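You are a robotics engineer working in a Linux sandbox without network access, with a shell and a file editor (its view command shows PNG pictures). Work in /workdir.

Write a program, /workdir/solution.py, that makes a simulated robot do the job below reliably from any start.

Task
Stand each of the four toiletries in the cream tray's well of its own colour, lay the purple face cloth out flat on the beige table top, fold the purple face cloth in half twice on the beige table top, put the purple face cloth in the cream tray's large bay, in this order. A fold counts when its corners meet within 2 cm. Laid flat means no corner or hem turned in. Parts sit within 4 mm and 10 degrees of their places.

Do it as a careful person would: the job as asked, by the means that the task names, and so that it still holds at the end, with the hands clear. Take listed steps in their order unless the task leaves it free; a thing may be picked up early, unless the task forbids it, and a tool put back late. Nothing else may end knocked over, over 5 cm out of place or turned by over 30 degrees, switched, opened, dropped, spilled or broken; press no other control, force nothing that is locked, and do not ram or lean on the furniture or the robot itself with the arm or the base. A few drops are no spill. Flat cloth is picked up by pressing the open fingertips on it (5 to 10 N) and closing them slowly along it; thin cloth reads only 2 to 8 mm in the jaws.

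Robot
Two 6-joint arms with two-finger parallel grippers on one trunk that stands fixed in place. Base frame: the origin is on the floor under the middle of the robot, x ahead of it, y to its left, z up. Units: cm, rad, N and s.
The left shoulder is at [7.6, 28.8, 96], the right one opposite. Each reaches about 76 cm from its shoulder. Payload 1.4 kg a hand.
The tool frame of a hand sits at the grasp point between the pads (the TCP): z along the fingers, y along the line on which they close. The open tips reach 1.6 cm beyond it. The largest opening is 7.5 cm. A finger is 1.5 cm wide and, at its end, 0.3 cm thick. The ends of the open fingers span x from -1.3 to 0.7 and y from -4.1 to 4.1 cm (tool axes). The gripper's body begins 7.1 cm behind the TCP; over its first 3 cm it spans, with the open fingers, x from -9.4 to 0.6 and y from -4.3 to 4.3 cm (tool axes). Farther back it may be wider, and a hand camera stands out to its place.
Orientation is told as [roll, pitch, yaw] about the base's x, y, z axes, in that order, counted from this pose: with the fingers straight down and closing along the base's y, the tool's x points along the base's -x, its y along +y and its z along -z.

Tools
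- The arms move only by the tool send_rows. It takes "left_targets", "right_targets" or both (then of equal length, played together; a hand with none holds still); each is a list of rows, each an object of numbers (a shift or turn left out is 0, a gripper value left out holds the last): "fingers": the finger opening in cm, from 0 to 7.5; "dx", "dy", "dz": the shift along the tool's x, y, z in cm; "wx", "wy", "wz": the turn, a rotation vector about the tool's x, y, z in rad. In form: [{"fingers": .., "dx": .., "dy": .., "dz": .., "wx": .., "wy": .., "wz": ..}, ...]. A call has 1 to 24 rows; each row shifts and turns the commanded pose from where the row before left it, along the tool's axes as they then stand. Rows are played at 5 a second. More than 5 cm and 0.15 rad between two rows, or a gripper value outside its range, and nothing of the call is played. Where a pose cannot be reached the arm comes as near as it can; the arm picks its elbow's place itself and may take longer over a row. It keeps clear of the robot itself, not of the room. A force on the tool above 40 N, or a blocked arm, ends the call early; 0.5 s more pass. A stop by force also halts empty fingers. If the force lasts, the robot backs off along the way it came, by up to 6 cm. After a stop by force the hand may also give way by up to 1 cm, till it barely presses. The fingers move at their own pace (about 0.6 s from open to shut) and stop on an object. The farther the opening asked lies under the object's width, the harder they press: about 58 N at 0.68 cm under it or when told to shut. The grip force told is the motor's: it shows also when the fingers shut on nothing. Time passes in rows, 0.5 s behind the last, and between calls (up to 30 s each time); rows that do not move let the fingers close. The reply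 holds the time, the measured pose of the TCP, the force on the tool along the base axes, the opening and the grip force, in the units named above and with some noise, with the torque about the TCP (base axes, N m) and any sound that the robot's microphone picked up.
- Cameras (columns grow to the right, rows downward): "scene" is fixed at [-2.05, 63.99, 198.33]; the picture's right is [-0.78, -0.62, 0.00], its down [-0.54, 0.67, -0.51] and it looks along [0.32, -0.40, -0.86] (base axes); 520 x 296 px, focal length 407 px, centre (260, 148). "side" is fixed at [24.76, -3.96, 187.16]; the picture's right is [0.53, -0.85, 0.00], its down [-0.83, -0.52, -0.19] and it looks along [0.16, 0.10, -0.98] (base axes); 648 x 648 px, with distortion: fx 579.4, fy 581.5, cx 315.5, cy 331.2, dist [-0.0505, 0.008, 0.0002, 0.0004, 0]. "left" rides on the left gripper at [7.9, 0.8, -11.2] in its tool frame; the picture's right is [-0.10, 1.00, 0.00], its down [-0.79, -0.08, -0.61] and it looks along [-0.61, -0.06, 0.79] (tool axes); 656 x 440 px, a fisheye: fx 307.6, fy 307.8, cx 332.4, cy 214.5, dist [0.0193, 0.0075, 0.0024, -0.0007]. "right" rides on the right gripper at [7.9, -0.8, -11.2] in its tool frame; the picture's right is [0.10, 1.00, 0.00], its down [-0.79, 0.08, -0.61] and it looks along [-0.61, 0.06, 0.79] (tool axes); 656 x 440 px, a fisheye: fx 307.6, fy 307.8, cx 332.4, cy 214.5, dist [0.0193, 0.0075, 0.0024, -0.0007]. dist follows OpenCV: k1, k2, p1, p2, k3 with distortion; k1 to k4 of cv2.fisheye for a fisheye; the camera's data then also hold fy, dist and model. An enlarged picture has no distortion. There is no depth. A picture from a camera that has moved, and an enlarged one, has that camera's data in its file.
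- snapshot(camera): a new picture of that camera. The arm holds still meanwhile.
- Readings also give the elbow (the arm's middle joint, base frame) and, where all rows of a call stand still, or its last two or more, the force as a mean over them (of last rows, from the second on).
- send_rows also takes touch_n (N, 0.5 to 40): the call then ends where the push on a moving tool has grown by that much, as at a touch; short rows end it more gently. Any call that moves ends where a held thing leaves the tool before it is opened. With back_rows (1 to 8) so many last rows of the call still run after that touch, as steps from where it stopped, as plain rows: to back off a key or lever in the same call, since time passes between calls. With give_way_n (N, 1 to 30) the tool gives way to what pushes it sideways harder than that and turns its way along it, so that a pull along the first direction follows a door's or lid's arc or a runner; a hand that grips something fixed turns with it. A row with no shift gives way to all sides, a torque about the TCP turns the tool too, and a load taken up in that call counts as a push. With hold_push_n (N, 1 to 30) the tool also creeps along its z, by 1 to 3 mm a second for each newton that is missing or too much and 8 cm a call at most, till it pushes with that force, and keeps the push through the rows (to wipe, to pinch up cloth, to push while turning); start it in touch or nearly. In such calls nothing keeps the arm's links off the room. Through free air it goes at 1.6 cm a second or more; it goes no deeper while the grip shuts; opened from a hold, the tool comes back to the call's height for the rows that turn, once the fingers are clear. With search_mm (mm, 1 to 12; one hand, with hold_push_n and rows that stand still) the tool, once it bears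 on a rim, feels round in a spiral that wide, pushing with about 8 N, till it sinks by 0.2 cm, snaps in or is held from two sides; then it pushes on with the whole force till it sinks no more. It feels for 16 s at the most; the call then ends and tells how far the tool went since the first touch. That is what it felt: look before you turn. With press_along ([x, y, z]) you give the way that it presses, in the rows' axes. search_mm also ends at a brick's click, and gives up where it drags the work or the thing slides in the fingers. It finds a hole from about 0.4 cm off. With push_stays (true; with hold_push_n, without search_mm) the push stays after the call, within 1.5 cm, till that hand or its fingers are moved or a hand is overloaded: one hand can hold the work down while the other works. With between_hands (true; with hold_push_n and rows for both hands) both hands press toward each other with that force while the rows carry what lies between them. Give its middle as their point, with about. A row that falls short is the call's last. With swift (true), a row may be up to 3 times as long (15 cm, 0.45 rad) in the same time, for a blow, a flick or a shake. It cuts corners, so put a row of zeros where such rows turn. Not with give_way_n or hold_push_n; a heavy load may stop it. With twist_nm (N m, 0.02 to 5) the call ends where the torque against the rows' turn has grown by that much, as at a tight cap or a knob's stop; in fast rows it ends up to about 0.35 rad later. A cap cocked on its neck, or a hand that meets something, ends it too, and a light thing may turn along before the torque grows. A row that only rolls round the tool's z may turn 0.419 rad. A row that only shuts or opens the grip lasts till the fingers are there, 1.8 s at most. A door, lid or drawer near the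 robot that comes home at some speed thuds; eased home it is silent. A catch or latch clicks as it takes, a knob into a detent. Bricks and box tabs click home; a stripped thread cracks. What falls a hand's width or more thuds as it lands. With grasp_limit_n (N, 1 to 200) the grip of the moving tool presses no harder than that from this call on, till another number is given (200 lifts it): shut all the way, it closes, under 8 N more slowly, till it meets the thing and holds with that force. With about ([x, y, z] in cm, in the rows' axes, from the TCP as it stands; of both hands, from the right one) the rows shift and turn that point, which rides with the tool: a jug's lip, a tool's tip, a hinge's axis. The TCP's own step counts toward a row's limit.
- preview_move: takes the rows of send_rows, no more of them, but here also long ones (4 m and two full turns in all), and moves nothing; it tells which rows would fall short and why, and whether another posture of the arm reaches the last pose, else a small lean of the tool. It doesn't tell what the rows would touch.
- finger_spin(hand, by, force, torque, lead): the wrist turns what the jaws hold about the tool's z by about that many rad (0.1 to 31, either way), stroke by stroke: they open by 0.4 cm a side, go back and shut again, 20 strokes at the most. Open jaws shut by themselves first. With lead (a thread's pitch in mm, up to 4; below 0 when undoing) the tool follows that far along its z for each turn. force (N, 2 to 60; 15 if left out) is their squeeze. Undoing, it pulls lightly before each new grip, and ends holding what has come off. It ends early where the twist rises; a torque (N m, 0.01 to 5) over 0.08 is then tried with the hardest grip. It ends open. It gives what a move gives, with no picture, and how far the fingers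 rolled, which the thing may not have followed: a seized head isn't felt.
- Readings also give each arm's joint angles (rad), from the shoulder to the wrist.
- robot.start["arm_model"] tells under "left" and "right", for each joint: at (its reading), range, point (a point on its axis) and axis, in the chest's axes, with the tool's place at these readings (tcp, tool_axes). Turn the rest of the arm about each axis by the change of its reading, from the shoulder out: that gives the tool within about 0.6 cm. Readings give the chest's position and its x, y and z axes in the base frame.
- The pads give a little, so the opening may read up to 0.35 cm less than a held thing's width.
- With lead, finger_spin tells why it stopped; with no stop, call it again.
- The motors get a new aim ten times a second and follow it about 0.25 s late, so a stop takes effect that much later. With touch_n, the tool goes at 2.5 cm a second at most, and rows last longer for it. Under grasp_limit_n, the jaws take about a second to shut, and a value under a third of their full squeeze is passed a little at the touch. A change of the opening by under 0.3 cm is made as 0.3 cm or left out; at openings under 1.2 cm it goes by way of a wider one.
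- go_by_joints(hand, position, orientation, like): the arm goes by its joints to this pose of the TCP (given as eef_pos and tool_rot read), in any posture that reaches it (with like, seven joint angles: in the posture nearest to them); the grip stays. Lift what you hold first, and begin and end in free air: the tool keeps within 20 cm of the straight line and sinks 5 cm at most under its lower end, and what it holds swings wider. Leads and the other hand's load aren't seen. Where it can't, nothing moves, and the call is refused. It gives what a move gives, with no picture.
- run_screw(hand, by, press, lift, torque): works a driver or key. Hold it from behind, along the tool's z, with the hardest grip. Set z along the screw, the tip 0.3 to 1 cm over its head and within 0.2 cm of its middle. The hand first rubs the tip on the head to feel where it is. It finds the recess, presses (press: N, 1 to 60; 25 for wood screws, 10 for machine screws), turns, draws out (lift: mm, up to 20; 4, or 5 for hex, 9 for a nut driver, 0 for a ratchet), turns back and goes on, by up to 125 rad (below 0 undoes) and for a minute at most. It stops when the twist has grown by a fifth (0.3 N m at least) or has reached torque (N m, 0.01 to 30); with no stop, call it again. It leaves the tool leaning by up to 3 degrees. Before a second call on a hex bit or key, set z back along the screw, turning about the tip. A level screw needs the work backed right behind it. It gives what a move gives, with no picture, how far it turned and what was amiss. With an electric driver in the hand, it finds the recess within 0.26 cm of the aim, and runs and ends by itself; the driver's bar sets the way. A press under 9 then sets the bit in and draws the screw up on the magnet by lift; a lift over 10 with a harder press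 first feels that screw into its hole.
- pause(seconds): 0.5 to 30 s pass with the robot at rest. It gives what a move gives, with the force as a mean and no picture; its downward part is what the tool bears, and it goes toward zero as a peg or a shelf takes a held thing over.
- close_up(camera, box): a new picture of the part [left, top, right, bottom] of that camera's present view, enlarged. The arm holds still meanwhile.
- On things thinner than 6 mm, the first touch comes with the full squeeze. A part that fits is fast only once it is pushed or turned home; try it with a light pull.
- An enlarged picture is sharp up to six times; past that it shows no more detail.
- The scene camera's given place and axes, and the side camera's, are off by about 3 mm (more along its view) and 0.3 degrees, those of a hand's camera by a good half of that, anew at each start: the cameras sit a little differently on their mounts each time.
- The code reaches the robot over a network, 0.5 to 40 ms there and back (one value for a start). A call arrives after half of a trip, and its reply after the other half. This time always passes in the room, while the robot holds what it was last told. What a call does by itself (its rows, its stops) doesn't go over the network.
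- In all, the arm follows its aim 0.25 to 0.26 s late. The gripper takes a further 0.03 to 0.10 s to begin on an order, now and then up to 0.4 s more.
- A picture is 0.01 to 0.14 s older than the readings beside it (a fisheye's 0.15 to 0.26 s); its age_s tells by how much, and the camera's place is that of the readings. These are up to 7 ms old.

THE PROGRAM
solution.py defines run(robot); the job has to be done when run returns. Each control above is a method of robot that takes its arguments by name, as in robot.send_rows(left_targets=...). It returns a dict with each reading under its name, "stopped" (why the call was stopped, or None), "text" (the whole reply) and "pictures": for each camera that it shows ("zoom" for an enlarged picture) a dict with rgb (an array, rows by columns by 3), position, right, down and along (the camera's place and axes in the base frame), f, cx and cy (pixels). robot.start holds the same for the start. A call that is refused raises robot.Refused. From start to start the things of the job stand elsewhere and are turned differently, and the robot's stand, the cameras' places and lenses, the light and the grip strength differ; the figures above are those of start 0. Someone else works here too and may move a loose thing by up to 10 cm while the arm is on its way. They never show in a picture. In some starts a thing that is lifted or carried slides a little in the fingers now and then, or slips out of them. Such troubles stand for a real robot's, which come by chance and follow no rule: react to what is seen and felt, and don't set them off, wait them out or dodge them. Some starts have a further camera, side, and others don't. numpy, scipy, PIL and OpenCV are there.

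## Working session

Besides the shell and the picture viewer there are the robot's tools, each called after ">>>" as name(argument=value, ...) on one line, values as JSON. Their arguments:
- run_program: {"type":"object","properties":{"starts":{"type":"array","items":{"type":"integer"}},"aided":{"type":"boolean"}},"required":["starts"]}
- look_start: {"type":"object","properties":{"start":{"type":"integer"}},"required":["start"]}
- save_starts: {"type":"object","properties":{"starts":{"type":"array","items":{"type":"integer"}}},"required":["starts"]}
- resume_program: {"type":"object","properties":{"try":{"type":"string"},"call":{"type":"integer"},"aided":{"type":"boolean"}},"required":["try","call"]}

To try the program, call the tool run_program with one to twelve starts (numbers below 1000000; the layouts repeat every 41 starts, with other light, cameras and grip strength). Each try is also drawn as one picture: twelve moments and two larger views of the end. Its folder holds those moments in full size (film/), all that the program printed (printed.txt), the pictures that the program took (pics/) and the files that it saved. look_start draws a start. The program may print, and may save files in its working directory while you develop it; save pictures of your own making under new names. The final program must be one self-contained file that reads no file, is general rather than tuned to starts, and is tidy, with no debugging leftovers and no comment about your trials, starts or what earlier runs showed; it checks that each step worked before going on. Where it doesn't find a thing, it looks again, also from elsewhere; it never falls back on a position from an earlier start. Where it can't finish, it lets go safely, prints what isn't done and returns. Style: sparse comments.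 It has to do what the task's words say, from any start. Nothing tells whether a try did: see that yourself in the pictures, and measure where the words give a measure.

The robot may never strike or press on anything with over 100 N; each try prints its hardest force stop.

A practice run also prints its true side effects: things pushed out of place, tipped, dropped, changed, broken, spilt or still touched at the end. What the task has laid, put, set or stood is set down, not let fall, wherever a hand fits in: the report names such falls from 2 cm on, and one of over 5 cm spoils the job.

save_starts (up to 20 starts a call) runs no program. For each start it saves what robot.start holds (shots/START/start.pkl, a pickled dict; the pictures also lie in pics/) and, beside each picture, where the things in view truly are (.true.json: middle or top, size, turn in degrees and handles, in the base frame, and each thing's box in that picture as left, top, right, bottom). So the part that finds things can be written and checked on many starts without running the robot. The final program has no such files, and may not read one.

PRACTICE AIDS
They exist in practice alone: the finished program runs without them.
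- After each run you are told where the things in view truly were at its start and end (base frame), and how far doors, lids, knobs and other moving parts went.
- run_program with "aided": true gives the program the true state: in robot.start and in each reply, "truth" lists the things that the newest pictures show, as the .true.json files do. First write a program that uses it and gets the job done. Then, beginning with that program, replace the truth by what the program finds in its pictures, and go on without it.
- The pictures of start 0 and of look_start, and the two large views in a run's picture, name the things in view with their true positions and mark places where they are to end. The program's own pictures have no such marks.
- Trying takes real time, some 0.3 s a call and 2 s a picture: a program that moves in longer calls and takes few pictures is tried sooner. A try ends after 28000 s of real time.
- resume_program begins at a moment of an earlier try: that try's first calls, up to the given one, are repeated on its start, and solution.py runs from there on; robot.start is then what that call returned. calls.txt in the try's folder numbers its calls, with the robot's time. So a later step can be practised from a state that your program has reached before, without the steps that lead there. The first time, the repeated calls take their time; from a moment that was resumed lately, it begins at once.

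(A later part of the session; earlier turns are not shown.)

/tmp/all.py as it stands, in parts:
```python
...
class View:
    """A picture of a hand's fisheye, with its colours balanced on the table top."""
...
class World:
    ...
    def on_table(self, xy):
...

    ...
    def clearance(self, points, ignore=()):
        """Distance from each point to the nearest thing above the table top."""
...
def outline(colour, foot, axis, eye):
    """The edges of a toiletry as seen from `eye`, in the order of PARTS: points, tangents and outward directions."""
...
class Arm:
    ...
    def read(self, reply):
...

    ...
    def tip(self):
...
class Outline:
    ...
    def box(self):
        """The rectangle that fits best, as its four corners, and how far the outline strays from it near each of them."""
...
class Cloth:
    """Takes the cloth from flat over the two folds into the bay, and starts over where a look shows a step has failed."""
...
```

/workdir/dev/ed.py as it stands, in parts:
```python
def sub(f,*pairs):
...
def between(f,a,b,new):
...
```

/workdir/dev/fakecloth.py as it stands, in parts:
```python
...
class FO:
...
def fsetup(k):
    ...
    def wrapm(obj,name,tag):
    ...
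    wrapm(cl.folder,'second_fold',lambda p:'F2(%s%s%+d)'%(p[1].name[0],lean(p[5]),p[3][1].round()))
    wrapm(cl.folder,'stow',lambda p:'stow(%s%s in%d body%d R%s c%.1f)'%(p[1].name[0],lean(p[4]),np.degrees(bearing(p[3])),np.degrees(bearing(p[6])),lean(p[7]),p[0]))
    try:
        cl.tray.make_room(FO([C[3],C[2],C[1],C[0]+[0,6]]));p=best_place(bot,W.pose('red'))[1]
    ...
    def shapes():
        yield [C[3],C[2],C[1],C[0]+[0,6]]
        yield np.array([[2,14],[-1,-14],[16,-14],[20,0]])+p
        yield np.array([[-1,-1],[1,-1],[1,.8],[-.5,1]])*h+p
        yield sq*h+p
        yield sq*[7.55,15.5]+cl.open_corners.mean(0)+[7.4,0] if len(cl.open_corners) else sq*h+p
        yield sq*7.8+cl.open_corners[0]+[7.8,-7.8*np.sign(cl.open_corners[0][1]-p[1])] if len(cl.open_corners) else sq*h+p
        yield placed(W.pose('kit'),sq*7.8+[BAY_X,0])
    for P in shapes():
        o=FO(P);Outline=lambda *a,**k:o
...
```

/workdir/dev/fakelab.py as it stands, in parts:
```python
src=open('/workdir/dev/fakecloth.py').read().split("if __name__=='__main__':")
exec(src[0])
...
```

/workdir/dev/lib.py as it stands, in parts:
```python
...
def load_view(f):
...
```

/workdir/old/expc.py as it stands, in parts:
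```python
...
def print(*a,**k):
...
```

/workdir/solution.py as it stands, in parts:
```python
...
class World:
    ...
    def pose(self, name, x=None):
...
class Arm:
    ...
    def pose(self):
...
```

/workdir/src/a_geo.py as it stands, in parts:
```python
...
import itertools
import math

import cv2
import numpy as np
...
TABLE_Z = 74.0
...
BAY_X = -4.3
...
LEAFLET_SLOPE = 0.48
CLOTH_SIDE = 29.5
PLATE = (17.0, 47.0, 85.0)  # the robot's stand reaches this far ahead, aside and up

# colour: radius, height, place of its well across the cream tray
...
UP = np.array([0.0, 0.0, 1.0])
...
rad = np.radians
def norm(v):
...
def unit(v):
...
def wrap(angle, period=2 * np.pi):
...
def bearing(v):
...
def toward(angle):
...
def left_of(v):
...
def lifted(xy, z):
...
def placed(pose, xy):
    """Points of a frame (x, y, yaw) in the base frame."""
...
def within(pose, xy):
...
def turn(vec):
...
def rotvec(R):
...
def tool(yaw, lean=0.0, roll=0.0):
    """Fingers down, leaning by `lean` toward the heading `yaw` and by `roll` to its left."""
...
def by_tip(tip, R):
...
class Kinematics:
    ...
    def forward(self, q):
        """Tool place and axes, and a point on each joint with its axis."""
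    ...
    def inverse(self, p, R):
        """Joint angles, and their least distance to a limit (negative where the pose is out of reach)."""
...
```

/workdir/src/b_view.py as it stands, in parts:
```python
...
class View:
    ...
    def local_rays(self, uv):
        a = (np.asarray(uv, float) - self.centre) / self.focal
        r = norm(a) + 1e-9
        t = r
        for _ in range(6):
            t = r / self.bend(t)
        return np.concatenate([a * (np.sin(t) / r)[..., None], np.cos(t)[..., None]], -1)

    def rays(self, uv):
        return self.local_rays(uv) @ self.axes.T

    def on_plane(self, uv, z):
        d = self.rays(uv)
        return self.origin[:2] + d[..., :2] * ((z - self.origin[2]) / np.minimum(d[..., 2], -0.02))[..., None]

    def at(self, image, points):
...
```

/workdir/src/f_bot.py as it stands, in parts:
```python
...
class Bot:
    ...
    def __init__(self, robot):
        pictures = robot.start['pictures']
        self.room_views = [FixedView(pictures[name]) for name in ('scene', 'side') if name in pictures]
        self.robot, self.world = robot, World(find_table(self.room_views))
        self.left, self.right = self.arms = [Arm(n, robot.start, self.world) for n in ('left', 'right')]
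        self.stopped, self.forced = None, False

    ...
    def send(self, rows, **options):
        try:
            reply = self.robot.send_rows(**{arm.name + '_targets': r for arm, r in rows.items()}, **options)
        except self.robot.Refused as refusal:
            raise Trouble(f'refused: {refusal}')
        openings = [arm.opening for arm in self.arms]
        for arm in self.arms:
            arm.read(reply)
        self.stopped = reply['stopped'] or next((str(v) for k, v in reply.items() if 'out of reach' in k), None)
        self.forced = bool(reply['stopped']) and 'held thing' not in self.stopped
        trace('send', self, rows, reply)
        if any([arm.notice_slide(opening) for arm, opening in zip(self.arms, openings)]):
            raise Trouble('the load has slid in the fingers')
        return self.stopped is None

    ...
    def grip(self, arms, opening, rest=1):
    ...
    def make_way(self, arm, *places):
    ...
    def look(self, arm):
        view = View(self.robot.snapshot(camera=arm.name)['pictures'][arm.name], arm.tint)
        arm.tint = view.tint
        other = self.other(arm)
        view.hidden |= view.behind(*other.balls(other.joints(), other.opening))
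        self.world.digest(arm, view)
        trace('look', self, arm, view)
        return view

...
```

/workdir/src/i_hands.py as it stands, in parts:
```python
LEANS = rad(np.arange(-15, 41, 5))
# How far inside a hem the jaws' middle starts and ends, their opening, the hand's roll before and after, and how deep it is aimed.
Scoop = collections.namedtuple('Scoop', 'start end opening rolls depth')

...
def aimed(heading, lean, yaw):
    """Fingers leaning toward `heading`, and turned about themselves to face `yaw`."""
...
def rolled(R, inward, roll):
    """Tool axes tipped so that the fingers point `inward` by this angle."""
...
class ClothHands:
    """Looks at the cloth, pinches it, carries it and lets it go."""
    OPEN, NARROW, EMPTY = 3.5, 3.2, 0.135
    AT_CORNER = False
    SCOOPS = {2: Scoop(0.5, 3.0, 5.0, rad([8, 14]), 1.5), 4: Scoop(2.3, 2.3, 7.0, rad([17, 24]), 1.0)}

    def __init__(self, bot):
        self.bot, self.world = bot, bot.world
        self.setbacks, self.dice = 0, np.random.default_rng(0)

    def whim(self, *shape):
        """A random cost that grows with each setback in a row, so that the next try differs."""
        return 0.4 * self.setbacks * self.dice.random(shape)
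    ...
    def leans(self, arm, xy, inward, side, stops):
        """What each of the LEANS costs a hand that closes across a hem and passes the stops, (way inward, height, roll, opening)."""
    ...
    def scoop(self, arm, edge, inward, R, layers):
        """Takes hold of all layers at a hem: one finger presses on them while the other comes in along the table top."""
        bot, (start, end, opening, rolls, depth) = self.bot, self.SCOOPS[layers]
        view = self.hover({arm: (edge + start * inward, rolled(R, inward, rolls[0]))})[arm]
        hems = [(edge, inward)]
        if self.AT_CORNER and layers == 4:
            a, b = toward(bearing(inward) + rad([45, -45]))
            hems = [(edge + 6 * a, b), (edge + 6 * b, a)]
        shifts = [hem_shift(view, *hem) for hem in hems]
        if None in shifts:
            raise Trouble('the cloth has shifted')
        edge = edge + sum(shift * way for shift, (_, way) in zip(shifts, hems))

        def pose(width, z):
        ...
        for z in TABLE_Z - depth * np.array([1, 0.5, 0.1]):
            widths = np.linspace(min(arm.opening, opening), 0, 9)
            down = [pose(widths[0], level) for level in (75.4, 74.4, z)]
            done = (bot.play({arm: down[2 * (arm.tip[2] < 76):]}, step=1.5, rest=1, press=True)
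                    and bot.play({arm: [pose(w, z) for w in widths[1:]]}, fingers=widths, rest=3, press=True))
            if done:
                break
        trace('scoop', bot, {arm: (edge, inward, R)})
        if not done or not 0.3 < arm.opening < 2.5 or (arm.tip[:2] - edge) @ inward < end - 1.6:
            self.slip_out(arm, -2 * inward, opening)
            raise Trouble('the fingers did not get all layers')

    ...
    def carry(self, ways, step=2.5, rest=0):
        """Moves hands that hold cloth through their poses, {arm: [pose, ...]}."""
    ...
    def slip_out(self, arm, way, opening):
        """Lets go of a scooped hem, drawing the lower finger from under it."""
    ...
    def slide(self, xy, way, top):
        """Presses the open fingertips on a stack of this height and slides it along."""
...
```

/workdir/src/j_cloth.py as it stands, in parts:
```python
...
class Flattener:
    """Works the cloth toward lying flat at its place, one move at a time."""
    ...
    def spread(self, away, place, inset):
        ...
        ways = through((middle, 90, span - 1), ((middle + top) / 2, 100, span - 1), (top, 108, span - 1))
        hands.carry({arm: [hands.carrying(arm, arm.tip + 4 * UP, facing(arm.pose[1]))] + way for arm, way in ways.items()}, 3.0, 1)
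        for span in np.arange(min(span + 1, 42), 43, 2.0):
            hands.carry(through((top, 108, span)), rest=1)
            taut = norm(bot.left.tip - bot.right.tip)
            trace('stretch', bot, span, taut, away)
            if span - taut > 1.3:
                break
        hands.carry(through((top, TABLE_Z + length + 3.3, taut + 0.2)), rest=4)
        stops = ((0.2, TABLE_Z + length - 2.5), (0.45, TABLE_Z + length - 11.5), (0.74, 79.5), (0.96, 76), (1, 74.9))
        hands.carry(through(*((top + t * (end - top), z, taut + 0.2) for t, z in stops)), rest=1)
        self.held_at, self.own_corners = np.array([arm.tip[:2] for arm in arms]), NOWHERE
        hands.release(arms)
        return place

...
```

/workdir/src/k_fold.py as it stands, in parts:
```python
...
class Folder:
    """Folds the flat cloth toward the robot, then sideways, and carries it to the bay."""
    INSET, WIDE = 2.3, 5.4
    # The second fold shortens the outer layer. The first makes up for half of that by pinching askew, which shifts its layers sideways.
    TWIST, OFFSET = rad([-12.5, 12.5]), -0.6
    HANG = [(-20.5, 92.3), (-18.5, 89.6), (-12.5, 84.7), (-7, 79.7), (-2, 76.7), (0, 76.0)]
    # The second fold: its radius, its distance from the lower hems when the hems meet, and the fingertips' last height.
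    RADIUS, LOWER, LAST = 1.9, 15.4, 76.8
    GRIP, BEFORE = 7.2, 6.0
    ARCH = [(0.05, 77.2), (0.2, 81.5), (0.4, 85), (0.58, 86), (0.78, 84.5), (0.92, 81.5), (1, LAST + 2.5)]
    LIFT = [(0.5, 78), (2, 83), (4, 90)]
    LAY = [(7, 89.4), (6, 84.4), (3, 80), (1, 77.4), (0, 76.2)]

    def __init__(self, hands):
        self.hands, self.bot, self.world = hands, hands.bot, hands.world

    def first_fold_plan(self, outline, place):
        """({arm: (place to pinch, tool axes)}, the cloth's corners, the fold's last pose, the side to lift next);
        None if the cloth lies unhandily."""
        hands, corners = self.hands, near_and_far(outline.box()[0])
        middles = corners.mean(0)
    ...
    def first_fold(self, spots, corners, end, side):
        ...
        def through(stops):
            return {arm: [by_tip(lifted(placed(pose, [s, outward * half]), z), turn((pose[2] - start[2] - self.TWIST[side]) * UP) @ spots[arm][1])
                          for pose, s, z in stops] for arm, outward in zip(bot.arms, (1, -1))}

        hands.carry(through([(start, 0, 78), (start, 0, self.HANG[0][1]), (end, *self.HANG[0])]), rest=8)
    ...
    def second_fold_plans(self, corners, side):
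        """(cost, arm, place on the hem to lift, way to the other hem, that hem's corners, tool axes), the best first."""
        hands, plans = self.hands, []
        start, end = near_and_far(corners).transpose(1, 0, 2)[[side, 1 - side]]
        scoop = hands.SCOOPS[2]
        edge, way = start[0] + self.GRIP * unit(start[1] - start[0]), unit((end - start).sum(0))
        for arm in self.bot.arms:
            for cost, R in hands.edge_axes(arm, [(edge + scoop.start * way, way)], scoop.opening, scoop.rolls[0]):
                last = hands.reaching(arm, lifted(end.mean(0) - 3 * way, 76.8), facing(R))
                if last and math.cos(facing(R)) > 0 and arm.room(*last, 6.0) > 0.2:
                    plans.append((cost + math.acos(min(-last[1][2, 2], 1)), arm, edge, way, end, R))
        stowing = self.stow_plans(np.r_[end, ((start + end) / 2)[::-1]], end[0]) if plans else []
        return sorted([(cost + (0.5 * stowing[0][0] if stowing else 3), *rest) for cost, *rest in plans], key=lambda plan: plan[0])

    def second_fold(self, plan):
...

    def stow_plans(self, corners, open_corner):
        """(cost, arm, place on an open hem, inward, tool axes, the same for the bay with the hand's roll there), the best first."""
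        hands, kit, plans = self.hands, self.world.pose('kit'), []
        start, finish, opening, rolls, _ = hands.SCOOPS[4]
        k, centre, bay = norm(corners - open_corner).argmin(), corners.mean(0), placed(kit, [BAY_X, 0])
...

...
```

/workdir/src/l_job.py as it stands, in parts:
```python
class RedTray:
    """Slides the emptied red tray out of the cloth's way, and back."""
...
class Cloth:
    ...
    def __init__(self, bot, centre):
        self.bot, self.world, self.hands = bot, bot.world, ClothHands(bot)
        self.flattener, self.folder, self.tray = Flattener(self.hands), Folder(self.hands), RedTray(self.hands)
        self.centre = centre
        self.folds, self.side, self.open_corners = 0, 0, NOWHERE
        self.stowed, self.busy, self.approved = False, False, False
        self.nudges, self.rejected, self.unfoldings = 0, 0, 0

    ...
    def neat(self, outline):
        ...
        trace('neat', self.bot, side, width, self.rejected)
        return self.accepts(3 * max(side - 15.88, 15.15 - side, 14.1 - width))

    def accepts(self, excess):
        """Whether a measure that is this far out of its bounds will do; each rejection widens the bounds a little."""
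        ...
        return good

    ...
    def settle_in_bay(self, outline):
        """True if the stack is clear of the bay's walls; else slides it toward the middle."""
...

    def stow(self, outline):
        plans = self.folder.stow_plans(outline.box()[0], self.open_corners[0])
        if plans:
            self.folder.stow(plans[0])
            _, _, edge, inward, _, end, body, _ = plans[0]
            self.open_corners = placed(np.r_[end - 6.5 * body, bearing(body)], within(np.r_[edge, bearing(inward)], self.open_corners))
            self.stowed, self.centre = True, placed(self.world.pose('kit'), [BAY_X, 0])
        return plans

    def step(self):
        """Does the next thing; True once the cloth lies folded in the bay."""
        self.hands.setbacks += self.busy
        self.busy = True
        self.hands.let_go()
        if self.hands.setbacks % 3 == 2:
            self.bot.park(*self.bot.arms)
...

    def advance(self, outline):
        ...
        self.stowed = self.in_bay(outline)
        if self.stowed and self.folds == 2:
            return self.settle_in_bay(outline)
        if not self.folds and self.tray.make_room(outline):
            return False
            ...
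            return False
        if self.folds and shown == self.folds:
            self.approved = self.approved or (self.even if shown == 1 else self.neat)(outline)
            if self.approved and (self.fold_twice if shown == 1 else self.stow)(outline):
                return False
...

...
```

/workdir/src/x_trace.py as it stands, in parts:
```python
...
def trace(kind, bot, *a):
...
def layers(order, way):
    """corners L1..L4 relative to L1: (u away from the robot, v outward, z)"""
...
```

View /workdir/view/m.png

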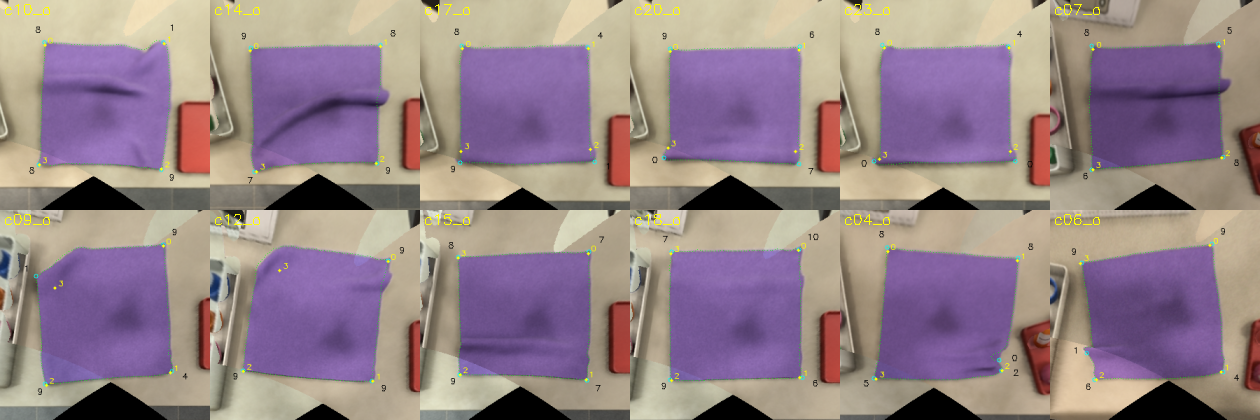

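```bash
cd /workdir; d=$(ls -d runs/071_* | head -1); sed -n '/    def spread(self/,/release(arms)/p' $d/solution.py | tail -32 | cut -c1-220; cd dev; python3 - <<'E'
from lib import *
for r in ('072_start300','072_start301','072_start303','072_start309','072_start310','073_start338','073_start356','073_start357'):
    v,W,d=load_view(sorted(glob.glob(f'/workdir/runs/{r}/v*.pkl'))[-1]); print(r,W.pose('table')[0]-40)
E
```

```text
        corners = hands.pinch(pair, self.inset, 2 ** self.folds)
        line = bot.left.tip[:2] - bot.right.tip[:2]
        away = sum(corner.inward for corner in corners.values()) @ left_of(unit(line)) > 0.3
        span, end = norm(line), place[0] + (1 if away else -1) * (CLOTH_SIDE / 2 - 1.2)
        yaws = {arm: np.clip(facing(arm.pose[1]) + np.pi / 2 - bearing(line), -0.6, 0.6) for arm in arms}

        def hangs_free(x):
            hem = lifted(np.c_[np.full(7, x), place[1] + np.linspace(-15, 15, 7)], 78)
            tips = {arm: np.array([x, place[1] + np.sign(arm.kin.base[1]) * 11, 108]) for arm in arms}
            return x > 26 and bot.world.clearance(hem).min() > 1 and all(hands.reaching(arm, tip, yaws[arm]) for arm, tip in tips.items())

        tops = end + (-1 if away else 1) * np.arange(31.0, 15, -1.5)
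        top = next(filter(hangs_free, tops), tops[-1])

        def through(*stops):
            return {arm: [hands.carrying(arm, [x, place[1] + np.sign(arm.kin.base[1]) * apart / 2, z], yaws[arm]) for x, z, apart in stops]
                    for arm in arms}

        middle = np.clip((bot.left.tip[0] + bot.right.tip[0]) / 2, 36, 55)
        ways = through((middle, 90, span - 1), ((middle + top) / 2, 100, span - 1), (top, 108, span - 1))
        hands.carry({arm: [hands.carrying(arm, arm.tip + 4 * UP, facing(arm.pose[1]))] + way for arm, way in ways.items()}, 3.0, 1)
        for span in np.arange(min(span + 1, 42), 43, 2.0):
            hands.carry(through((top, 108, span)), rest=1)
            taut = norm(bot.left.tip - bot.right.tip)
            trace('stretch', bot, span, taut, away)
            if span - taut > 1.3:
                break
        stops = ((-0.03, 106), (0.33, 90), (0.7, 79.5), (0.96, 76), (1, 74.9))
        hands.carry(through(*((top + t * (end - top), z, taut + 0.2) for t, z in stops)), rest=1)
        self.held_at = np.array([arm.tip[:2] for arm in arms])
        self.own_corners = self.held_at[:2 * self.folds]
        hands.release(arms)
072_start300 24.48967541018574
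072_start301 19.53903495742577
072_start303 19.407400924782664
072_start309 19.592785789911574
072_start310 19.500991769015855
073_start338 19.645921056298057
073_start356 24.59574188345657
073_start357 14.533641846383055
```

```bash
cd /workdir; cp -r src old/src_ctx19a; cat > /tmp/e1.py <<'E'
exec(open('dev/ed.py').read())
sub('src/a_geo.py',("import math\n","import math\nimport time\n"))
sub('src/f_bot.py',("""        view = View(self.robot.snapshot(camera=arm.name)['pictures'][arm.name], arm.tint)
""","""        for _ in range(6):
            # A picture is older than its readings, so it counts only if the hand has stood still meanwhile.
            time.sleep(PICTURE_AGE * self.moving)
            p, R, reply = arm.read_p, arm.read_R, self.robot.snapshot(camera=arm.name)
            arm.read(reply)
            self.moving = norm(arm.read_p - p) > 0.2 or norm(rotvec(R.T @ arm.read_R)) > 0.007
            trace('still', self, norm(arm.read_p - p), norm(rotvec(R.T @ arm.read_R)))
            if not self.moving:
                break
        view = View(reply['pictures'][arm.name], arm.tint)
"""),
("self.stopped, self.forced = None, False","self.stopped, self.forced, self.moving = None, False, False"),
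("""        self.forced = bool(reply['stopped']) and 'held thing' not in self.stopped
""","""        self.forced, self.moving = bool(reply['stopped']) and 'held thing' not in self.stopped, True
"""))
sub('src/a_geo.py',("CLOTH_SIDE = 29.5\n","CLOTH_SIDE = 29.5\nPICTURE_AGE = 0.26\n"))
sub('src/j_cloth.py',("TABLE_Z + length + 3.3","TABLE_Z + length + 2.8"),
("((0.2, TABLE_Z + length - 2.5), (0.45, TABLE_Z + length - 11.5), (0.74, 79.5), (0.96, 76), (1, 74.9))","((0.11, TABLE_Z + length - 1.2), (0.4, TABLE_Z + length - 11), (0.74, 81), (0.96, 76), (1, 74.9))"))
sub('src/i_hands.py',("    AT_CORNER = False\n",""),
("# How far inside a hem the jaws' middle starts and ends, their opening, the hand's roll before and after, and how deep it is aimed.",
 "# How far inside the cloth the jaws' middle starts and ends, their opening, the hand's roll before and after,\n# how deep it is aimed, and the least that the jaws read with all layers in them."),
("'start end opening rolls depth')","'start end opening rolls depth least')"),
("{2: Scoop(0.5, 3.0, 5.0, rad([8, 14]), 1.5), 4: Scoop(2.3, 2.3, 7.0, rad([17, 24]), 1.0)}","{2: Scoop(0.5, 3.0, 5.0, rad([8, 14]), 1.5, 0.3), 4: Scoop(2.7, 4.6, 7.2, rad([17, 24]), 1.0, 0.45)}"),
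('''"""Takes hold of all layers at a hem: one finger presses on them while the other comes in along the table top."""
        bot, (start, end, opening, rolls, depth) = self.bot, self.SCOOPS[layers]''',
'''"""Takes hold of two layers at a hem, or of four at a corner: one finger presses on them while the other comes in along the table top."""
        bot, (start, end, opening, rolls, depth, least) = self.bot, self.SCOOPS[layers]'''),
("if self.AT_CORNER and layers == 4:","if layers == 4:"),
("not 0.3 < arm.opening < 2.5","not least < arm.opening < 2.5"))
sub('src/k_fold.py',("""    LIFT = [(0.5, 78), (2, 83), (4, 90)]
    LAY = [(7, 89.4), (6, 84.4), (3, 80), (1, 77.4), (0, 76.2)]
""",""),
('"""Folds the flat cloth toward the robot, then sideways, and carries it to the bay."""','"""Folds the flat cloth toward the robot, then sideways."""'),
("""    def __init__(self, hands):
        self.hands, self.bot, self.world = hands, hands.bot, hands.world
""","""    def __init__(self, hands, stower):
        self.hands, self.bot, self.stower = hands, hands.bot, stower
"""),
("""            return {arm: [by_tip(lifted(placed(pose, [s, outward * half]), z), turn((pose[2] - start[2] - self.TWIST[side]) * UP) @ spots[arm][1])
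                          for pose, s, z in stops] for arm, outward in zip(bot.arms, (1, -1))}
""","""            ways = {arm: [] for arm in bot.arms}
            for (arm, outward), (pose, s, z) in itertools.product(zip(bot.arms, (1, -1)), stops):
                R = turn((pose[2] - start[2] - self.TWIST[side]) * UP) @ spots[arm][1]
                R = rolled(R, -outward * left_of(toward(pose[2])), self.SPLAY * np.clip((z - 79) / 6, 0, 1))
                ways[arm].append(by_tip(lifted(placed(pose, [s, outward * half]), z), R))
            return ways
"""),
("    INSET, WIDE = 2.3, 5.4\n","    INSET, WIDE, SPLAY = 2.3, 5.4, rad(6)\n"),
("""        stowing = self.stow_plans(np.r_[end, ((start + end) / 2)[::-1]], end[0]) if plans else []
        return sorted([(cost + (0.5 * stowing[0][0] if stowing else 3), *rest) for cost, *rest in plans], key=lambda plan: plan[0])
""","""        stowing = self.stower.plan(np.r_[end, ((start + end) / 2)[::-1]], end[0])[0] if plans else 0
        return sorted([(cost + 0.5 * min(stowing, 3), *rest) for cost, *rest in plans], key=lambda plan: plan[0])
"""))
s=open('src/k_fold.py').read()
s=s[:s.index("\n    def stow_plans")]+'''

class Stower:
    """Carries the twice folded cloth to the bay by its open corner, which keeps the layers together."""
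    LIFT = [(0.5, 78), (2, 83), (5, 90), (7, 97)]
    LAY = [(9, 93.5), (8, 87), (4, 81), (1.3, 77.6), (0, 76.2)]
    # The hand's roll while it carries, and how far beyond the fingertips the stack's middle comes to lie.
    ROLL, BEYOND = rad(30), 5.5

    def __init__(self, hands):
        self.hands, self.bot, self.world = hands, hands.bot, hands.world
        self.kit, self.layings = np.full(3, np.inf), {}

    def taking(self, arm, side, corner, inward):
        """(cost, level tool axes) of the grip. A leaning hand tends to miss the lower layers."""
        start, end, opening, rolls = self.hands.SCOOPS[4][:4]
        stops = [(start, z, rolls[0], opening) for z in (75.5, 81)] + [(end + s, z, rolls[1], 1) for s, z in self.LIFT[:3]]
        cost = self.hands.leans(arm, corner, inward, side, stops) + 12 * np.maximum(np.abs(LEANS) - rad(5), 0)
        return cost.min(), tool(bearing(inward) + side * np.pi / 2, LEANS[cost.argmin()])

    def laying(self, arm, side):
        """(cost, the fingertips' last place, the way from there to the stack's middle, the way to slip out, tool axes) in the bay."""
        kit, options = self.world.pose('kit'), []
        if np.abs(kit - self.kit).max() > 0.03:
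            self.kit, self.layings = kit, {}
        if (arm, side) not in self.layings:
            for diagonal, roll in itertools.product(toward(rad([45, 135, 225, 315])), self.ROLL - rad([0, 10, 20])):
                body, out = (placed(kit, way) - kit[:2] for way in (diagonal, -diagonal * [1, 7.5]))
                end = placed(kit, [BAY_X, 0]) - self.BEYOND * body
                cost = self.hands.leans(arm, end, body, side, [(s, z, roll, 3) for s, z in self.LAY[::2]])
                cost += self.hands.leans(arm, end + out, body, side, [(0, 76.2, roll, 5), (0, 81, roll, 5)]) + 3 * (self.ROLL - roll)
                options.append((cost.min(), end, body, out, rolled(tool(bearing(body) + side * np.pi / 2, LEANS[cost.argmin()]), body, roll)))
            self.layings[arm, side] = min(options, key=lambda option: option[0])
        return self.layings[arm, side]

    def plan(self, corners, open_corner):
        """(cost, arm, the side that its hand faces, the corner, the way inward from it, tool axes)."""
        corner = corners[norm(corners - open_corner).argmin()]
        inward, plans = unit(corners.mean(0) - corner), [(np.inf,)]
        for arm, side in itertools.product(self.bot.arms, (1, -1)):
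            if norm(placed(self.world.pose('kit'), [BAY_X, 0]) - arm.kin.base) < 62 and np.isfinite(self.laying(arm, side)[0]):
                cost, R = self.taking(arm, side, corner, inward)
                plans.append((cost + 0.5 * self.laying(arm, side)[0], arm, side, corner, inward, R))
        return min(plans, key=lambda plan: plan[0])

    def better_place(self, corners, open_corner, cost):
        """The shift after which the stack can be taken at a clearly lower cost; None if there is none."""
        ring, best = np.linspace(corners, np.roll(corners, 1, 0), 6).reshape(-1, 2), (min(cost - 0.7, 9), None)
        for shift in np.stack(np.meshgrid([0.0, 4, -3], [0, 4, -4, 8, -8, 13, -13, 18]), -1).reshape(-1, 2)[1:]:
            swept = ring + np.linspace(shift / 4, shift, 4)[:, None]
            if self.world.clearance(lifted(swept, 75)).min() > 0.3 and self.world.on_table(swept).min() > 1 and best[0] > 0.8:
                best = min(best, (self.plan(corners + shift, open_corner + shift)[0] + 0.03 * norm(shift), shift), key=lambda option: option[0])
        return best[1]

    def stow(self, plan):
        """Lays the stack into the bay, and tells where its open corner lies."""
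        bot, hands = self.bot, self.hands
        _, arm, side, corner, inward, R = plan

        def along(xy, way, axes, stops):
            return [by_tip(lifted(xy + s * way, z), axes) for s, z in stops]

        def column(pose):
            return arm.column(arm.kin.inverse(*pose)[0], np.array([100, 103, 106]))

        _, end, body, out, bay_R = self.laying(arm, side)
        bot.make_way(arm, corner, end)
        hands.scoop(arm, corner, inward, R, 4)
        lift = along(arm.tip[:2], inward, rolled(R, inward, self.ROLL), self.LIFT)
        up, down = column(lift[-1]), column(*along(end, body, bay_R, self.LAY[:1]))
        hands.carry({arm: lift + list(zip(*arm.kin.forward(np.r_[up[:-1], np.linspace(up[-1], down[-1], 12)])[:2]))}, 3.0, 2)
        kit = self.world.pose('kit')
        bot.look(arm)
        moved = self.world.pose('kit')
        shift, turned = placed(moved, within(kit, end)) - end, turn(wrap(moved[2] - kit[2]) * UP)
        end, body, out, bay_R = end + shift, turned[:2, :2] @ body, turned[:2, :2] @ out, turned @ bay_R
        down = [(p + lifted(shift, 0), axes) for p, axes in zip(*arm.kin.forward(down[::-1])[:2])]
        hands.carry({arm: down + along(end, body, bay_R, self.LAY)}, 2.0, 1)
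        trace('laid', bot, {arm: end})
        hands.slip_out(arm, out, 5.0)
        return end - 5.4 * body
'''
open('src/k_fold.py','w').write(s)
between('src/l_job.py',"    def stow(self, outline):","    def step(self):",'''    def stow(self, outline):
        """Puts the stack into the bay, or slides it to where it can be taken; False if neither can be done."""
        corners = outline.box()[0]
        plan = self.stower.plan(corners, self.open_corners[0])
        shift = self.stower.better_place(corners, self.open_corners[0], plan[0]) if plan[0] > 1.8 and self.nudges < 2 else None
        if shift is not None:
            self.nudges += 1
            self.hands.slide(outline.centre, shift, TABLE_Z + 2.3)
            self.open_corners, self.centre = self.open_corners + shift, outline.centre + shift
        elif np.isfinite(plan[0]):
            self.open_corners = self.stower.stow(plan)[None]
            self.stowed, self.centre, self.nudges = True, placed(self.world.pose('kit'), [BAY_X, 0]), 0
        return shift is not None or np.isfinite(plan[0])

''')
sub('src/l_job.py',("        self.flattener, self.folder, self.tray = Flattener(self.hands), Folder(self.hands), RedTray(self.hands)\n",
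"        self.stower = Stower(self.hands)\n        self.flattener, self.folder, self.tray = Flattener(self.hands), Folder(self.hands, self.stower), RedTray(self.hands)\n"),
("3 * max(side - 15.88, 15.15 - side, 14.1 - width)","3 * max(side - 16.2, 14.9 - side, 13.9 - width)"),
("""            self.approved = False
            self.folds, self.open_corners, self.centre = 2,""","""            self.approved, self.nudges = False, 0
            self.folds, self.open_corners, self.centre = 2,"""))
E
python3 /tmp/e1.py; cat dev/ed.py; cd dev; OMP_NUM_THREADS=1 python3 f6.py 073 072
```

```text
def sub(f,*pairs):
    s=open(f).read()
    for a,b in pairs:
        assert s.count(a)==1,(f,a,s.count(a))
        s=s.replace(a,b)
    open(f,'w').write(s)
def between(f,a,b,new):
    s=open(f).read(); i=s.index(a); j=s.index(b,i) if b else len(s)
    open(f,'w').write(s[:i]+new+s[j:])
072_start305 B  sp  1.6 cen  0.9 | box 14.8 15.7 root 14.0 hull 14.4 chord 18.7 
073_start334 C1 sp  1.7 cen  0.9 | box 15.7 16.3 root 14.8 hull 15.1 chord 19.3 [6.4 0.3] rot -8
073_start334 C2 sp  1.4 cen  0.9 | box 15.7 16.4 root 14.9 hull 15.2 chord 19.3 [6. 0.] rot -4
073_start339 E1 sp  1.8 cen  1.0 | box 15.0 15.9 root 14.1 hull 14.4 chord 19.3 
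073_start334 E1 sp  2.0 cen  1.2 | box 15.2 16.6 root 14.8 hull 15.2 chord 19.7 
073_start356 C2 sp  2.6 cen  1.7 | box 15.1 16.8 root 14.8 hull 15.1 chord 19.6 [6.7 0.5] rot 4
072_start309 B  sp  2.5 cen  1.7 | box 14.6 16.6 root 14.4 hull 14.7 chord 19.2 
073_start356 C1 sp  2.8 cen  1.7 | box 15.5 16.9 root 14.8 hull 15.1 chord 19.5 [ 6.6 -0.2] rot -3
073_start357 C1 sp  3.1 cen  1.8 | box 15.8 18.1 root 15.3 hull 15.6 chord 20.9 [4.2 0. ] rot 9
073_start356 E1 sp  3.1 cen  1.9 | box 15.1 16.5 root 14.8 hull 15.0 chord 19.6 
073_start356 C2 sp  3.0 cen  1.9 | box 15.4 16.9 root 14.5 hull 14.7 chord 19.1 [6.1 0.6] rot 4
072_start306 B  sp  3.1 cen  2.0 | box 15.8 15.9 root 14.2 hull 14.9 chord 20.2 
073_start334 E1 sp  3.4 cen  2.0 | box 15.5 15.8 root 14.5 hull 14.9 chord 19.6 
073_start357 C2 sp  3.4 cen  2.1 | box 15.7 16.2 root 14.5 hull 14.7 chord 20.9 [7.  0.7] rot 6
073_start334 C1 sp  4.2 cen  2.1 | box 15.6 15.9 root 14.4 hull 14.6 chord 18.8 [6.  0.3] rot -9
072_start304 B  sp  4.0 cen  2.2 | box 15.5 15.7 root 13.9 hull 14.3 chord 19.6 
073_start356 C1 sp  3.4 cen  2.2 | box 15.1 16.7 root 14.6 hull 14.8 chord 19.8 [7.7 0.9] rot 2
073_start361 C2 sp  3.7 cen  2.4 | box 16.6 17.3 root 16.2 hull 16.3 chord 21.7 [6.6 0.4] rot -16
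073_start359 C1 sp  5.3 cen  3.1 | box 15.6 19.7 root 16.2 hull 16.4 chord 21.5 [ 5.4 -0.3] rot 13
073_start339 C2 sp  5.9 cen  3.3 | box 15.6 18.9 root 16.0 hull 16.2 chord 22.0 [3.8 2.5] rot -0
073_start359 C2 sp  7.2 cen  3.6 | box 16.2 20.5 root 16.6 hull 16.9 chord 22.1 [4.3 0.4] rot 13
073_start357 C1 sp  7.0 cen  4.1 | box 15.0 19.1 root 15.2 hull 15.5 chord 20.4 [ 7.5 -1.7] rot -7
072_start307 B  sp  6.5 cen  4.6 | box 14.8 16.1 root 14.1 hull 14.5 chord 19.9 
073_start357 E1 sp  7.5 cen  4.8 | box 15.5 19.5 root 15.2 hull 15.6 chord 20.7 
073_start339 E1 sp 13.0 cen  7.2 | box 12.5 15.0 root 12.3 hull 12.6 chord 16.3 
073_start339 C1 sp 15.2 cen  9.5 | box 17.3 19.2 root 14.8 hull 15.8 chord 19.6 [7.9 0. ] rot 29
073_start339 C2 sp 16.5 cen  9.8 | box 16.4 17.9 root 15.2 hull 16.0 chord 20.3 [ 7.7 -1.3] rot -21
073_start361 E1 sp 21.4 cen 15.6 | box 17.1 18.1 root 15.0 hull 15.6 chord 21.1 
073_start361 E1 sp 22.1 cen 15.8 | box 15.4 17.4 root 15.3 hull 15.6 chord 21.8 
073_start361 C1 sp 23.1 cen 16.8 | box 17.4 19.4 root 16.1 hull 16.7 chord 22.6 [11.1  1.9] rot 5
073_start361 C2 sp 25.1 cen 18.2 | box 17.6 19.8 root 17.0 hull 17.1 chord 24.9 [10.3  2.3] rot -2
073_start361 C1 sp 25.1 cen 18.5 | box 18.2 20.4 root 17.4 hull 17.5 chord 25.7 [11.3  0.4] rot -2
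```

```bash
cd /workdir; cat > /tmp/e2.py <<'E'
exec(open('dev/ed.py').read())
sub('src/l_job.py',("""    def accepts(self, excess):""",'''    def intact(self, outline):
        """Whether the stack has kept its shape on the way to the bay."""
        side, length = math.sqrt(outline.area), max(cv2.minAreaRect(outline.ring.astype(np.float32))[1])
        trace('intact', self.bot, side, length, self.rejected)
        return self.accepts(max(side - 15.4, 12.8 - side, length - 17.5) / 3)

    def accepts(self, excess):'''),
("""        if self.stowed and self.folds == 2:
            return self.settle_in_bay(outline)
""","""        if self.stowed and self.folds == 2 and self.intact(outline):
            return self.settle_in_bay(outline)
"""),
("if self.folds and shown == self.folds:","if self.folds and shown == self.folds and not self.stowed:"),
("if self.approved and (self.fold_twice","if self.approved and (self.fold_twice"))
sub('dev/fakecloth.py',("""    wrapm(cl.folder,'stow',lambda p:'stow(%s%s in%d body%d R%s c%.1f)'%(p[1].name[0],lean(p[4]),np.degrees(bearing(p[3])),np.degrees(bearing(p[6])),lean(p[7]),p[0]))
""","""    def tg(p):
        l=cl.stower.laying(p[1],p[2]);return 'stow(%s%s%+d in%d body%d R%s c%.1f l%.1f)'%(p[1].name[0],lean(p[5]),p[2],np.degrees(bearing(p[4])),np.degrees(bearing(l[2])),lean(l[4]),p[0],l[0])
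    wrapm(cl.stower,'stow',tg);wrapm(cl.hands,'slide',lambda xy,w,t:'SLIDE%s'%w.round())
"""),
("""        yield sq*7.8+cl.open_corners[0]+[7.8,-7.8*np.sign(cl.open_corners[0][1]-p[1])] if len(cl.open_corners) else sq*h+p
        yield placed(W.pose('kit'),sq*7.8+[BAY_X,0])
""","""        if not len(cl.open_corners):return
        sg=np.sign(cl.open_corners[0][1]-p[1])
        for _ in range(3):
            if cl.folds==2 and not cl.stowed: yield sq*7.8+cl.open_corners[0]+[7.8,-7.8*sg]
        yield placed(W.pose('kit'),sq*7.3+[BAY_X,0])
"""))
E
python3 /tmp/e2.py; sed -n 110,200p src/x_trace.py | grep -n "elif\|else" | cut -c1-120; cd dev; export OMP_NUM_THREADS=1; (python3 fakecloth.py $(seq 0 20) > /tmp/fa.txt 2>&1 &  python3 fakecloth.py $(seq 21 40) > /tmp/fb.txt 2>&1; wait); cat /tmp/fa.txt /tmp/fb.txt | sed 's/spread //g' | cut -c1-220
```

```text
2:    elif kind == 'glance':
4:    elif kind == 'film':
7:    elif kind == 'stage':
10:        if a[0] and 'idx' in _S: say('FOLD', a[0], *(fold1() if a[0] == 1 else fold2(a[2])))
11:    elif kind == 'trouble':
12:        say('TROUBLE', _S['calls'], str(a[0])[:150], '' if isinstance(a[0], Trouble) else traceback.format_exc()[-900
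13:    else:
21:        near, far = (close.nearest(middle + 0.87 * (xy - middle), 3.5) if close.found else None for xy in corners[:, 
22:        shifts.append([(2 * arm.tip[:2] - near.at - far.at) @ left_of(along), (near.at - far.at) @ along] if near and
28:    return None if c is None else c.round(1).tolist()
37:    cam = cam or ('side' if _S.get('side', True) else 'scene')
0 [43.5 -7.5] -3.4 slide[ 0. -7.] 0.2 draw F1(9,4 x42 s0) F2(r24-1) drawH draw slide[0. 7.] 222 10s
1 [43.5 11. ] -5.3 slide[  0. -13.] 1.1 draw F1(0,9 x46 s0) F2(l0-1) stow(l0-1 in45 body32 R20 c1.2 l1.8) DONE slide[ 0. 13.] 192 7s
2 [44.5 -2.5] -6.6 slide[  0. -12.] -0.0 draw F1(0,0 x46 s1) F2(l4-1) SLIDE[-3.  8.] stow(l4-1 in44 body61 R29 c0.7 l0.7) DONE slide[ 0. 12.] 207 9s
3 [43.5  8.5] -2.0 slide[ 0. -8.] 0.9 F1(0,4 x46 s0) F2(l0-1) stow(l4-1 in44 body45 R19 c1.3 l1.7) DONE slide[0. 8.] 206 11s
4 [44.5  0. ] -1.9 slide[ 0. -8.] 1.3 draw F1(0,0 x46 s1) F2(r0+1) SLIDE[-3. -4.] stow(l0+1 in-44 body-34 R29 c0.9 l0.7) DONE slide[0. 8.] 198 9s
5 [43.5 -4. ] -5.0 slide[ 0. -7.] -1.7 draw F1(0,0 x48 s1) F2(r0+1) SLIDE[ 0. -4.] stow(l0-1 in-45 body54 R29 c0.9 l0.7) DONE slide[0. 7.] 203 10s
6 [44.5  0. ] 1.3 1.3 draw F1(0,0 x46 s1) F2(r0+1) stow(l4+1 in-44 body-34 R29 c1.1 l0.9) DONE 163 7s
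7 [46.5  2.5] -6.2 slide[  0. -12.] -0.0 F1(0,0 x46 s1) F2(l0-1) SLIDE[0. 8.] stow(l0-1 in45 body56 R29 c0.7 l0.7) DONE slide[ 0. 12.] 217 12s
8 [44.5  1. ] -1.0 slide[  0. -10.] 1.4 draw F1(0,0 x46 s1) F2(r0+1) stow(l0+1 in-44 body-35 R11 c1.6 l2.2) DONE slide[ 0. 10.] 187 8s
9 [42.5 13. ] -6.6 slide[  0. -12.] 0.6 draw F1(0,15 x46 s0) F2(l0-1) stow(l0-1 in45 body49 R35 c1.4 l1.8) DONE slide[ 0. 12.] 203 11s
10 [42.5 -0.5] 1.0 1.0 F1(0,0 x46 s1) F2(r0+1) stow(l0-1 in-44 body54 R20 c1.4 l1.5) DONE 181 7s
11 [44.5  2.5] 1.2 1.2 draw F1(0,0 x46 s1) F2(r0+1) stow(l0+1 in-44 body-38 R30 c0.8 l0.7) DONE 165 8s
12 [42.5 12.5] 0.9 0.9 draw F1(0,9 x46 s0) F2(l0-1) stow(l0-1 in45 body144 R20 c1.0 l1.4) DONE 171 7s
13 [44.5 -7.5] 0.4 slide[ 0. -2.] 1.1 draw F1(0,0 x46 s1) F2(r0+1) stow(l0+1 in-44 body-29 R29 c1.0 l1.0) DONE slide[0. 2.] 184 8s
14 [ 42.5 -10. ] -4.4 slide[  0. -13.] 0.8 draw F1(4,0 x46 s1) F2(r0+1) stow(l0+1 in-45 body-54 R29 c1.0 l0.9) DONE slide[ 0. 13.] 183 10s
15 [42.5  3.5] -1.7 slide[  0. -12.] 1.0 F1(0,0 x46 s1) F2(r0+1) stow(l0+1 in-45 body-32 R20 c1.1 l1.2) DONE slide[ 0. 12.] 200 7s
16 [43.5 11. ] -2.3 slide[  0. -10.] 1.1 draw F1(0,9 x46 s0) F2(l0-1) stow(l0-1 in45 body45 R20 c1.1 l1.7) DONE slide[ 0. 10.] 195 8s
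17 [42.5  8.5] -2.4 slide[ 0. -8.] 0.0 draw F1(0,4 x46 s0) F2(l0-1) stow(l4-1 in44 body35 R20 c1.3 l1.7) DONE slide[0. 8.] 192 9s
18 [44.5  0.5] 0.7 slide[ 0. -4.] 1.2 draw F1(0,0 x46 s1) F2(r0+1) stow(l0+1 in-44 body-35 R29 c0.8 l0.7) DONE slide[0. 4.] 180 6s
19 [42.5  5.5] 0.5 slide[  0. -10.] 1.2 F1(0,0 x46 s1) F2(r0+1) stow(l0-1 in-44 body56 R11 c2.0 l2.7) DONE slide[ 0. 10.] 202 8s
20 [44.5  1.5] 0.5 slide[  0. -12.] 1.4 F1(0,0 x46 s1) F2(r0+1) stow(l0+1 in-44 body-41 R29 c0.9 l0.8) DONE slide[ 0. 12.] 197 6s
21 [42.5 13. ] -5.0 slide[ 0. -8.] 0.6 draw F1(0,15 x46 s0) F2(l0-1) stow(l0-1 in45 body66 R35 c1.3 l1.7) DONE slide[0. 8.] 199 8s
22 [44.5  4.5] -3.7 slide[  0. -11.] 1.2 F1(0,0 x46 s1) F2(r0+1) stow(l0+1 in-44 body-56 R29 c0.8 l0.6) DONE slide[ 0. 11.] 198 7s
23 [43.5  6. ] -0.1 slide[  0. -10.] 1.3 F1(0,0 x46 s1) F2(r0+1) stow(l0+1 in-44 body55 R19 c1.2 l1.6) DONE slide[ 0. 10.] 203 9s
24 [42.5 12.5] -0.7 -0.7 draw F1(0,9 x46 s0) F2(l0-1) stow(l0-1 in45 body134 R38 c1.3 l1.6) DONE 173 10s
25 [44.5 -4. ] -1.4 slide[ 0. -6.] 1.2 draw F1(4,0 x46 s1) F2(r0+1) stow(l0+1 in-44 body-32 R30 c0.9 l0.8) DONE slide[0. 6.] 179 8s
26 [44.5 -6. ] -3.1 slide[ 0. -9.] 1.1 draw F1(4,0 x46 s1) F2(r0+1) stow(l4+1 in-44 body-36 R30 c1.0 l0.8) DONE slide[0. 9.] 184 8s
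27 [42.5 12.5] -0.9 slide[ 0. -8.] -0.1 draw F1(0,9 x46 s0) F2(l0-1) stow(l0-1 in45 body40 R30 c0.9 l1.0) DONE slide[0. 8.] 193 9s
28 [44.5 -8. ] 1.1 1.1 draw F1(0,0 x46 s1) F2(r0+1) stow(l4+1 in-45 body-35 R29 c1.1 l1.0) DONE 159 7s
29 [42.5 13.5] 0.5 0.5 draw F1(0,15 x46 s0) F2(l0-1) stow(l0-1 in45 body144 R11 c1.6 l2.3) DONE 176 8s
30 [43.5 -3. ] -4.9 slide[  0. -10.] -0.1 F1(0,0 x46 s1) F2(l0-1) SLIDE[ 0. 13.] stow(l0-1 in45 body115 R30 c0.8 l1.1) DONE slide[ 0. 10.] 222 11s
31 [44.5  8.5] 1.0 1.0 F1(0,4 x46 s0) F2(l0-1) stow(l4-1 in44 body40 R29 c0.9 l0.9) DONE 175 9s
32 [44.5  1. ] 0.5 slide[ 0. -7.] 1.4 F1(0,0 x46 s1) F2(r0+1) stow(l0+1 in-44 body-55 R29 c0.8 l0.6) DONE slide[0. 7.] 192 11s
33 [44.5  5.5] 1.0 1.0 F1(0,0 x46 s1) F2(r0+1) stow(l0-1 in-44 body117 R31 c1.1 l1.1) DONE 182 11s
34 [42.5 13.5] 0.5 0.5 draw F1(0,15 x46 s0) F2(l0-1) stow(l0-1 in45 body124 R19 c1.0 l1.5) DONE 173 11s
35 [44.5  5. ] 1.3 1.3 draw F1(0,0 x46 s1) F2(r0+1) stow(l0+1 in-44 body-47 R19 c1.0 l1.2) DONE 162 7s
36 [44.5 -6. ] 1.1 1.1 draw F1(0,0 x46 s1) F2(r0+1) stow(l0+1 in-44 body-35 R29 c1.0 l1.0) DONE 163 9s
37 [42.5  1. ] 0.3 slide[ 0. -5.] 1.0 F1(0,0 x46 s1) F2(r0+1) stow(l0+1 in-44 body-49 R30 c0.9 l0.8) DONE slide[0. 5.] 194 8s
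38 [44.5  0.5] -1.9 slide[ 0. -8.] 1.3 draw F1(0,0 x46 s1) F2(r0+1) stow(l0-1 in-44 body45 R20 c1.2 l1.3) DONE slide[0. 8.] 189 9s
39 [44.5  5.5] 0.4 slide[ 0. -8.] 1.3 draw F1(0,0 x46 s1) F2(r0+1) stow(l0-1 in-44 body110 R19 c1.2 l1.3) DONE slide[0. 8.] 186 7s
40 [42.5 -8.5] -5.5 slide[ 0. -8.] -1.3 draw F1(4,0 x46 s0) F2(r20-1) SLIDE[ 0. 18.] stow(l0-1 in45 body33 R29 c0.8 l1.0) DONE slide[0. 8.] 203 8s
```

```bash
cd /workdir/dev; cat > t5.py <<'E'
src=open('/workdir/dev/fakecloth.py').read().split("if __name__=='__main__':")[0]
exec(src)
for k in map(int,sys.argv[1:]):
    rb,bot,l=fsetup(k);W=bot.world;cl=Cloth(bot,None)
    print(k,W.pose('kit'),W.pose('red'),W.pose('table'),W.leaflet,placed(W.pose('kit'),[BAY_X,0]))
    for side in (1,-1):
        r=cl.stower.laying(bot.left,side);print(side,r[0],np.degrees(bearing(r[2])))
E
python3 t5.py 0 2 7 30 40 5 19 8
```

```text
0 [49.3  29.2  -2.88] [ 36.98 -26.4   -1.45] [64.5 23.   0. ] [81. 25.  0.] [53.45 30.31]
1 0.8418716800559645 -30.00000000000014
-1 inf -119.99999999999994
2 [42.5  34.    0.28] [ 32.15 -15.85  -1.22] [59.5 28.   0. ] [74.   26.1   0.09] [38.37 32.81]
1 0.7993737203768776 -29.00000000000007
-1 0.6741891560774627 61.00000000000029
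7 [40.   38.2   0.21] [ 33.52 -11.62  -1.17] [59.5 33.   0. ] [75.   48.    0.21] [35.79 37.31]
1 1.2324163379359458 -33.000000000000284
-1 0.7408015981638225 56.999999999999716
30 [36.9  34.4   2.81] [ 30.93 -18.1   -1.54] [54.5 28.   0. ] [72. 36.  0.] [40.97 33.  ]
1 0.6117661223157691 -64.00000000000018
-1 1.0531215917030172 115.9999999999998
40 [49.5  24.3   1.36] [ 36.4  -25.5   -1.52] [64.5 23.   0. ] [82.   25.    0.05] [48.61 20.09]
1 2.5977546193749013 -57.00000000000017
-1 0.9669674429684723 33.00000000000011
5 [46.2  29.8   0.17] [ 31.4  -21.6   -1.54] [59.5 28.   0. ] [76.   38.   -0.05] [41.97 29.05]
1 0.8090895470564788 -35.000000000000064
-1 0.6788303180116155 54.999999999999936
19 [35.1  59.   -1.36] [ 30.1  -13.3   -1.68] [54.5 33.   0. ] [72.  41.   0.1] [34.21 63.21]
1 inf -32.99999999999972
-1 2.745746624082439 56.99999999999994
8 [37.8  44.5  -1.41] [ 30.07 -18.6   -1.75] [54.5 28.   0. ] [69.8 44.1 -0.1] [37.13 48.75]
1 2.1897042320703184 -35.99999999999976
-1 2.1836923280851375 -125.99999999999974
```

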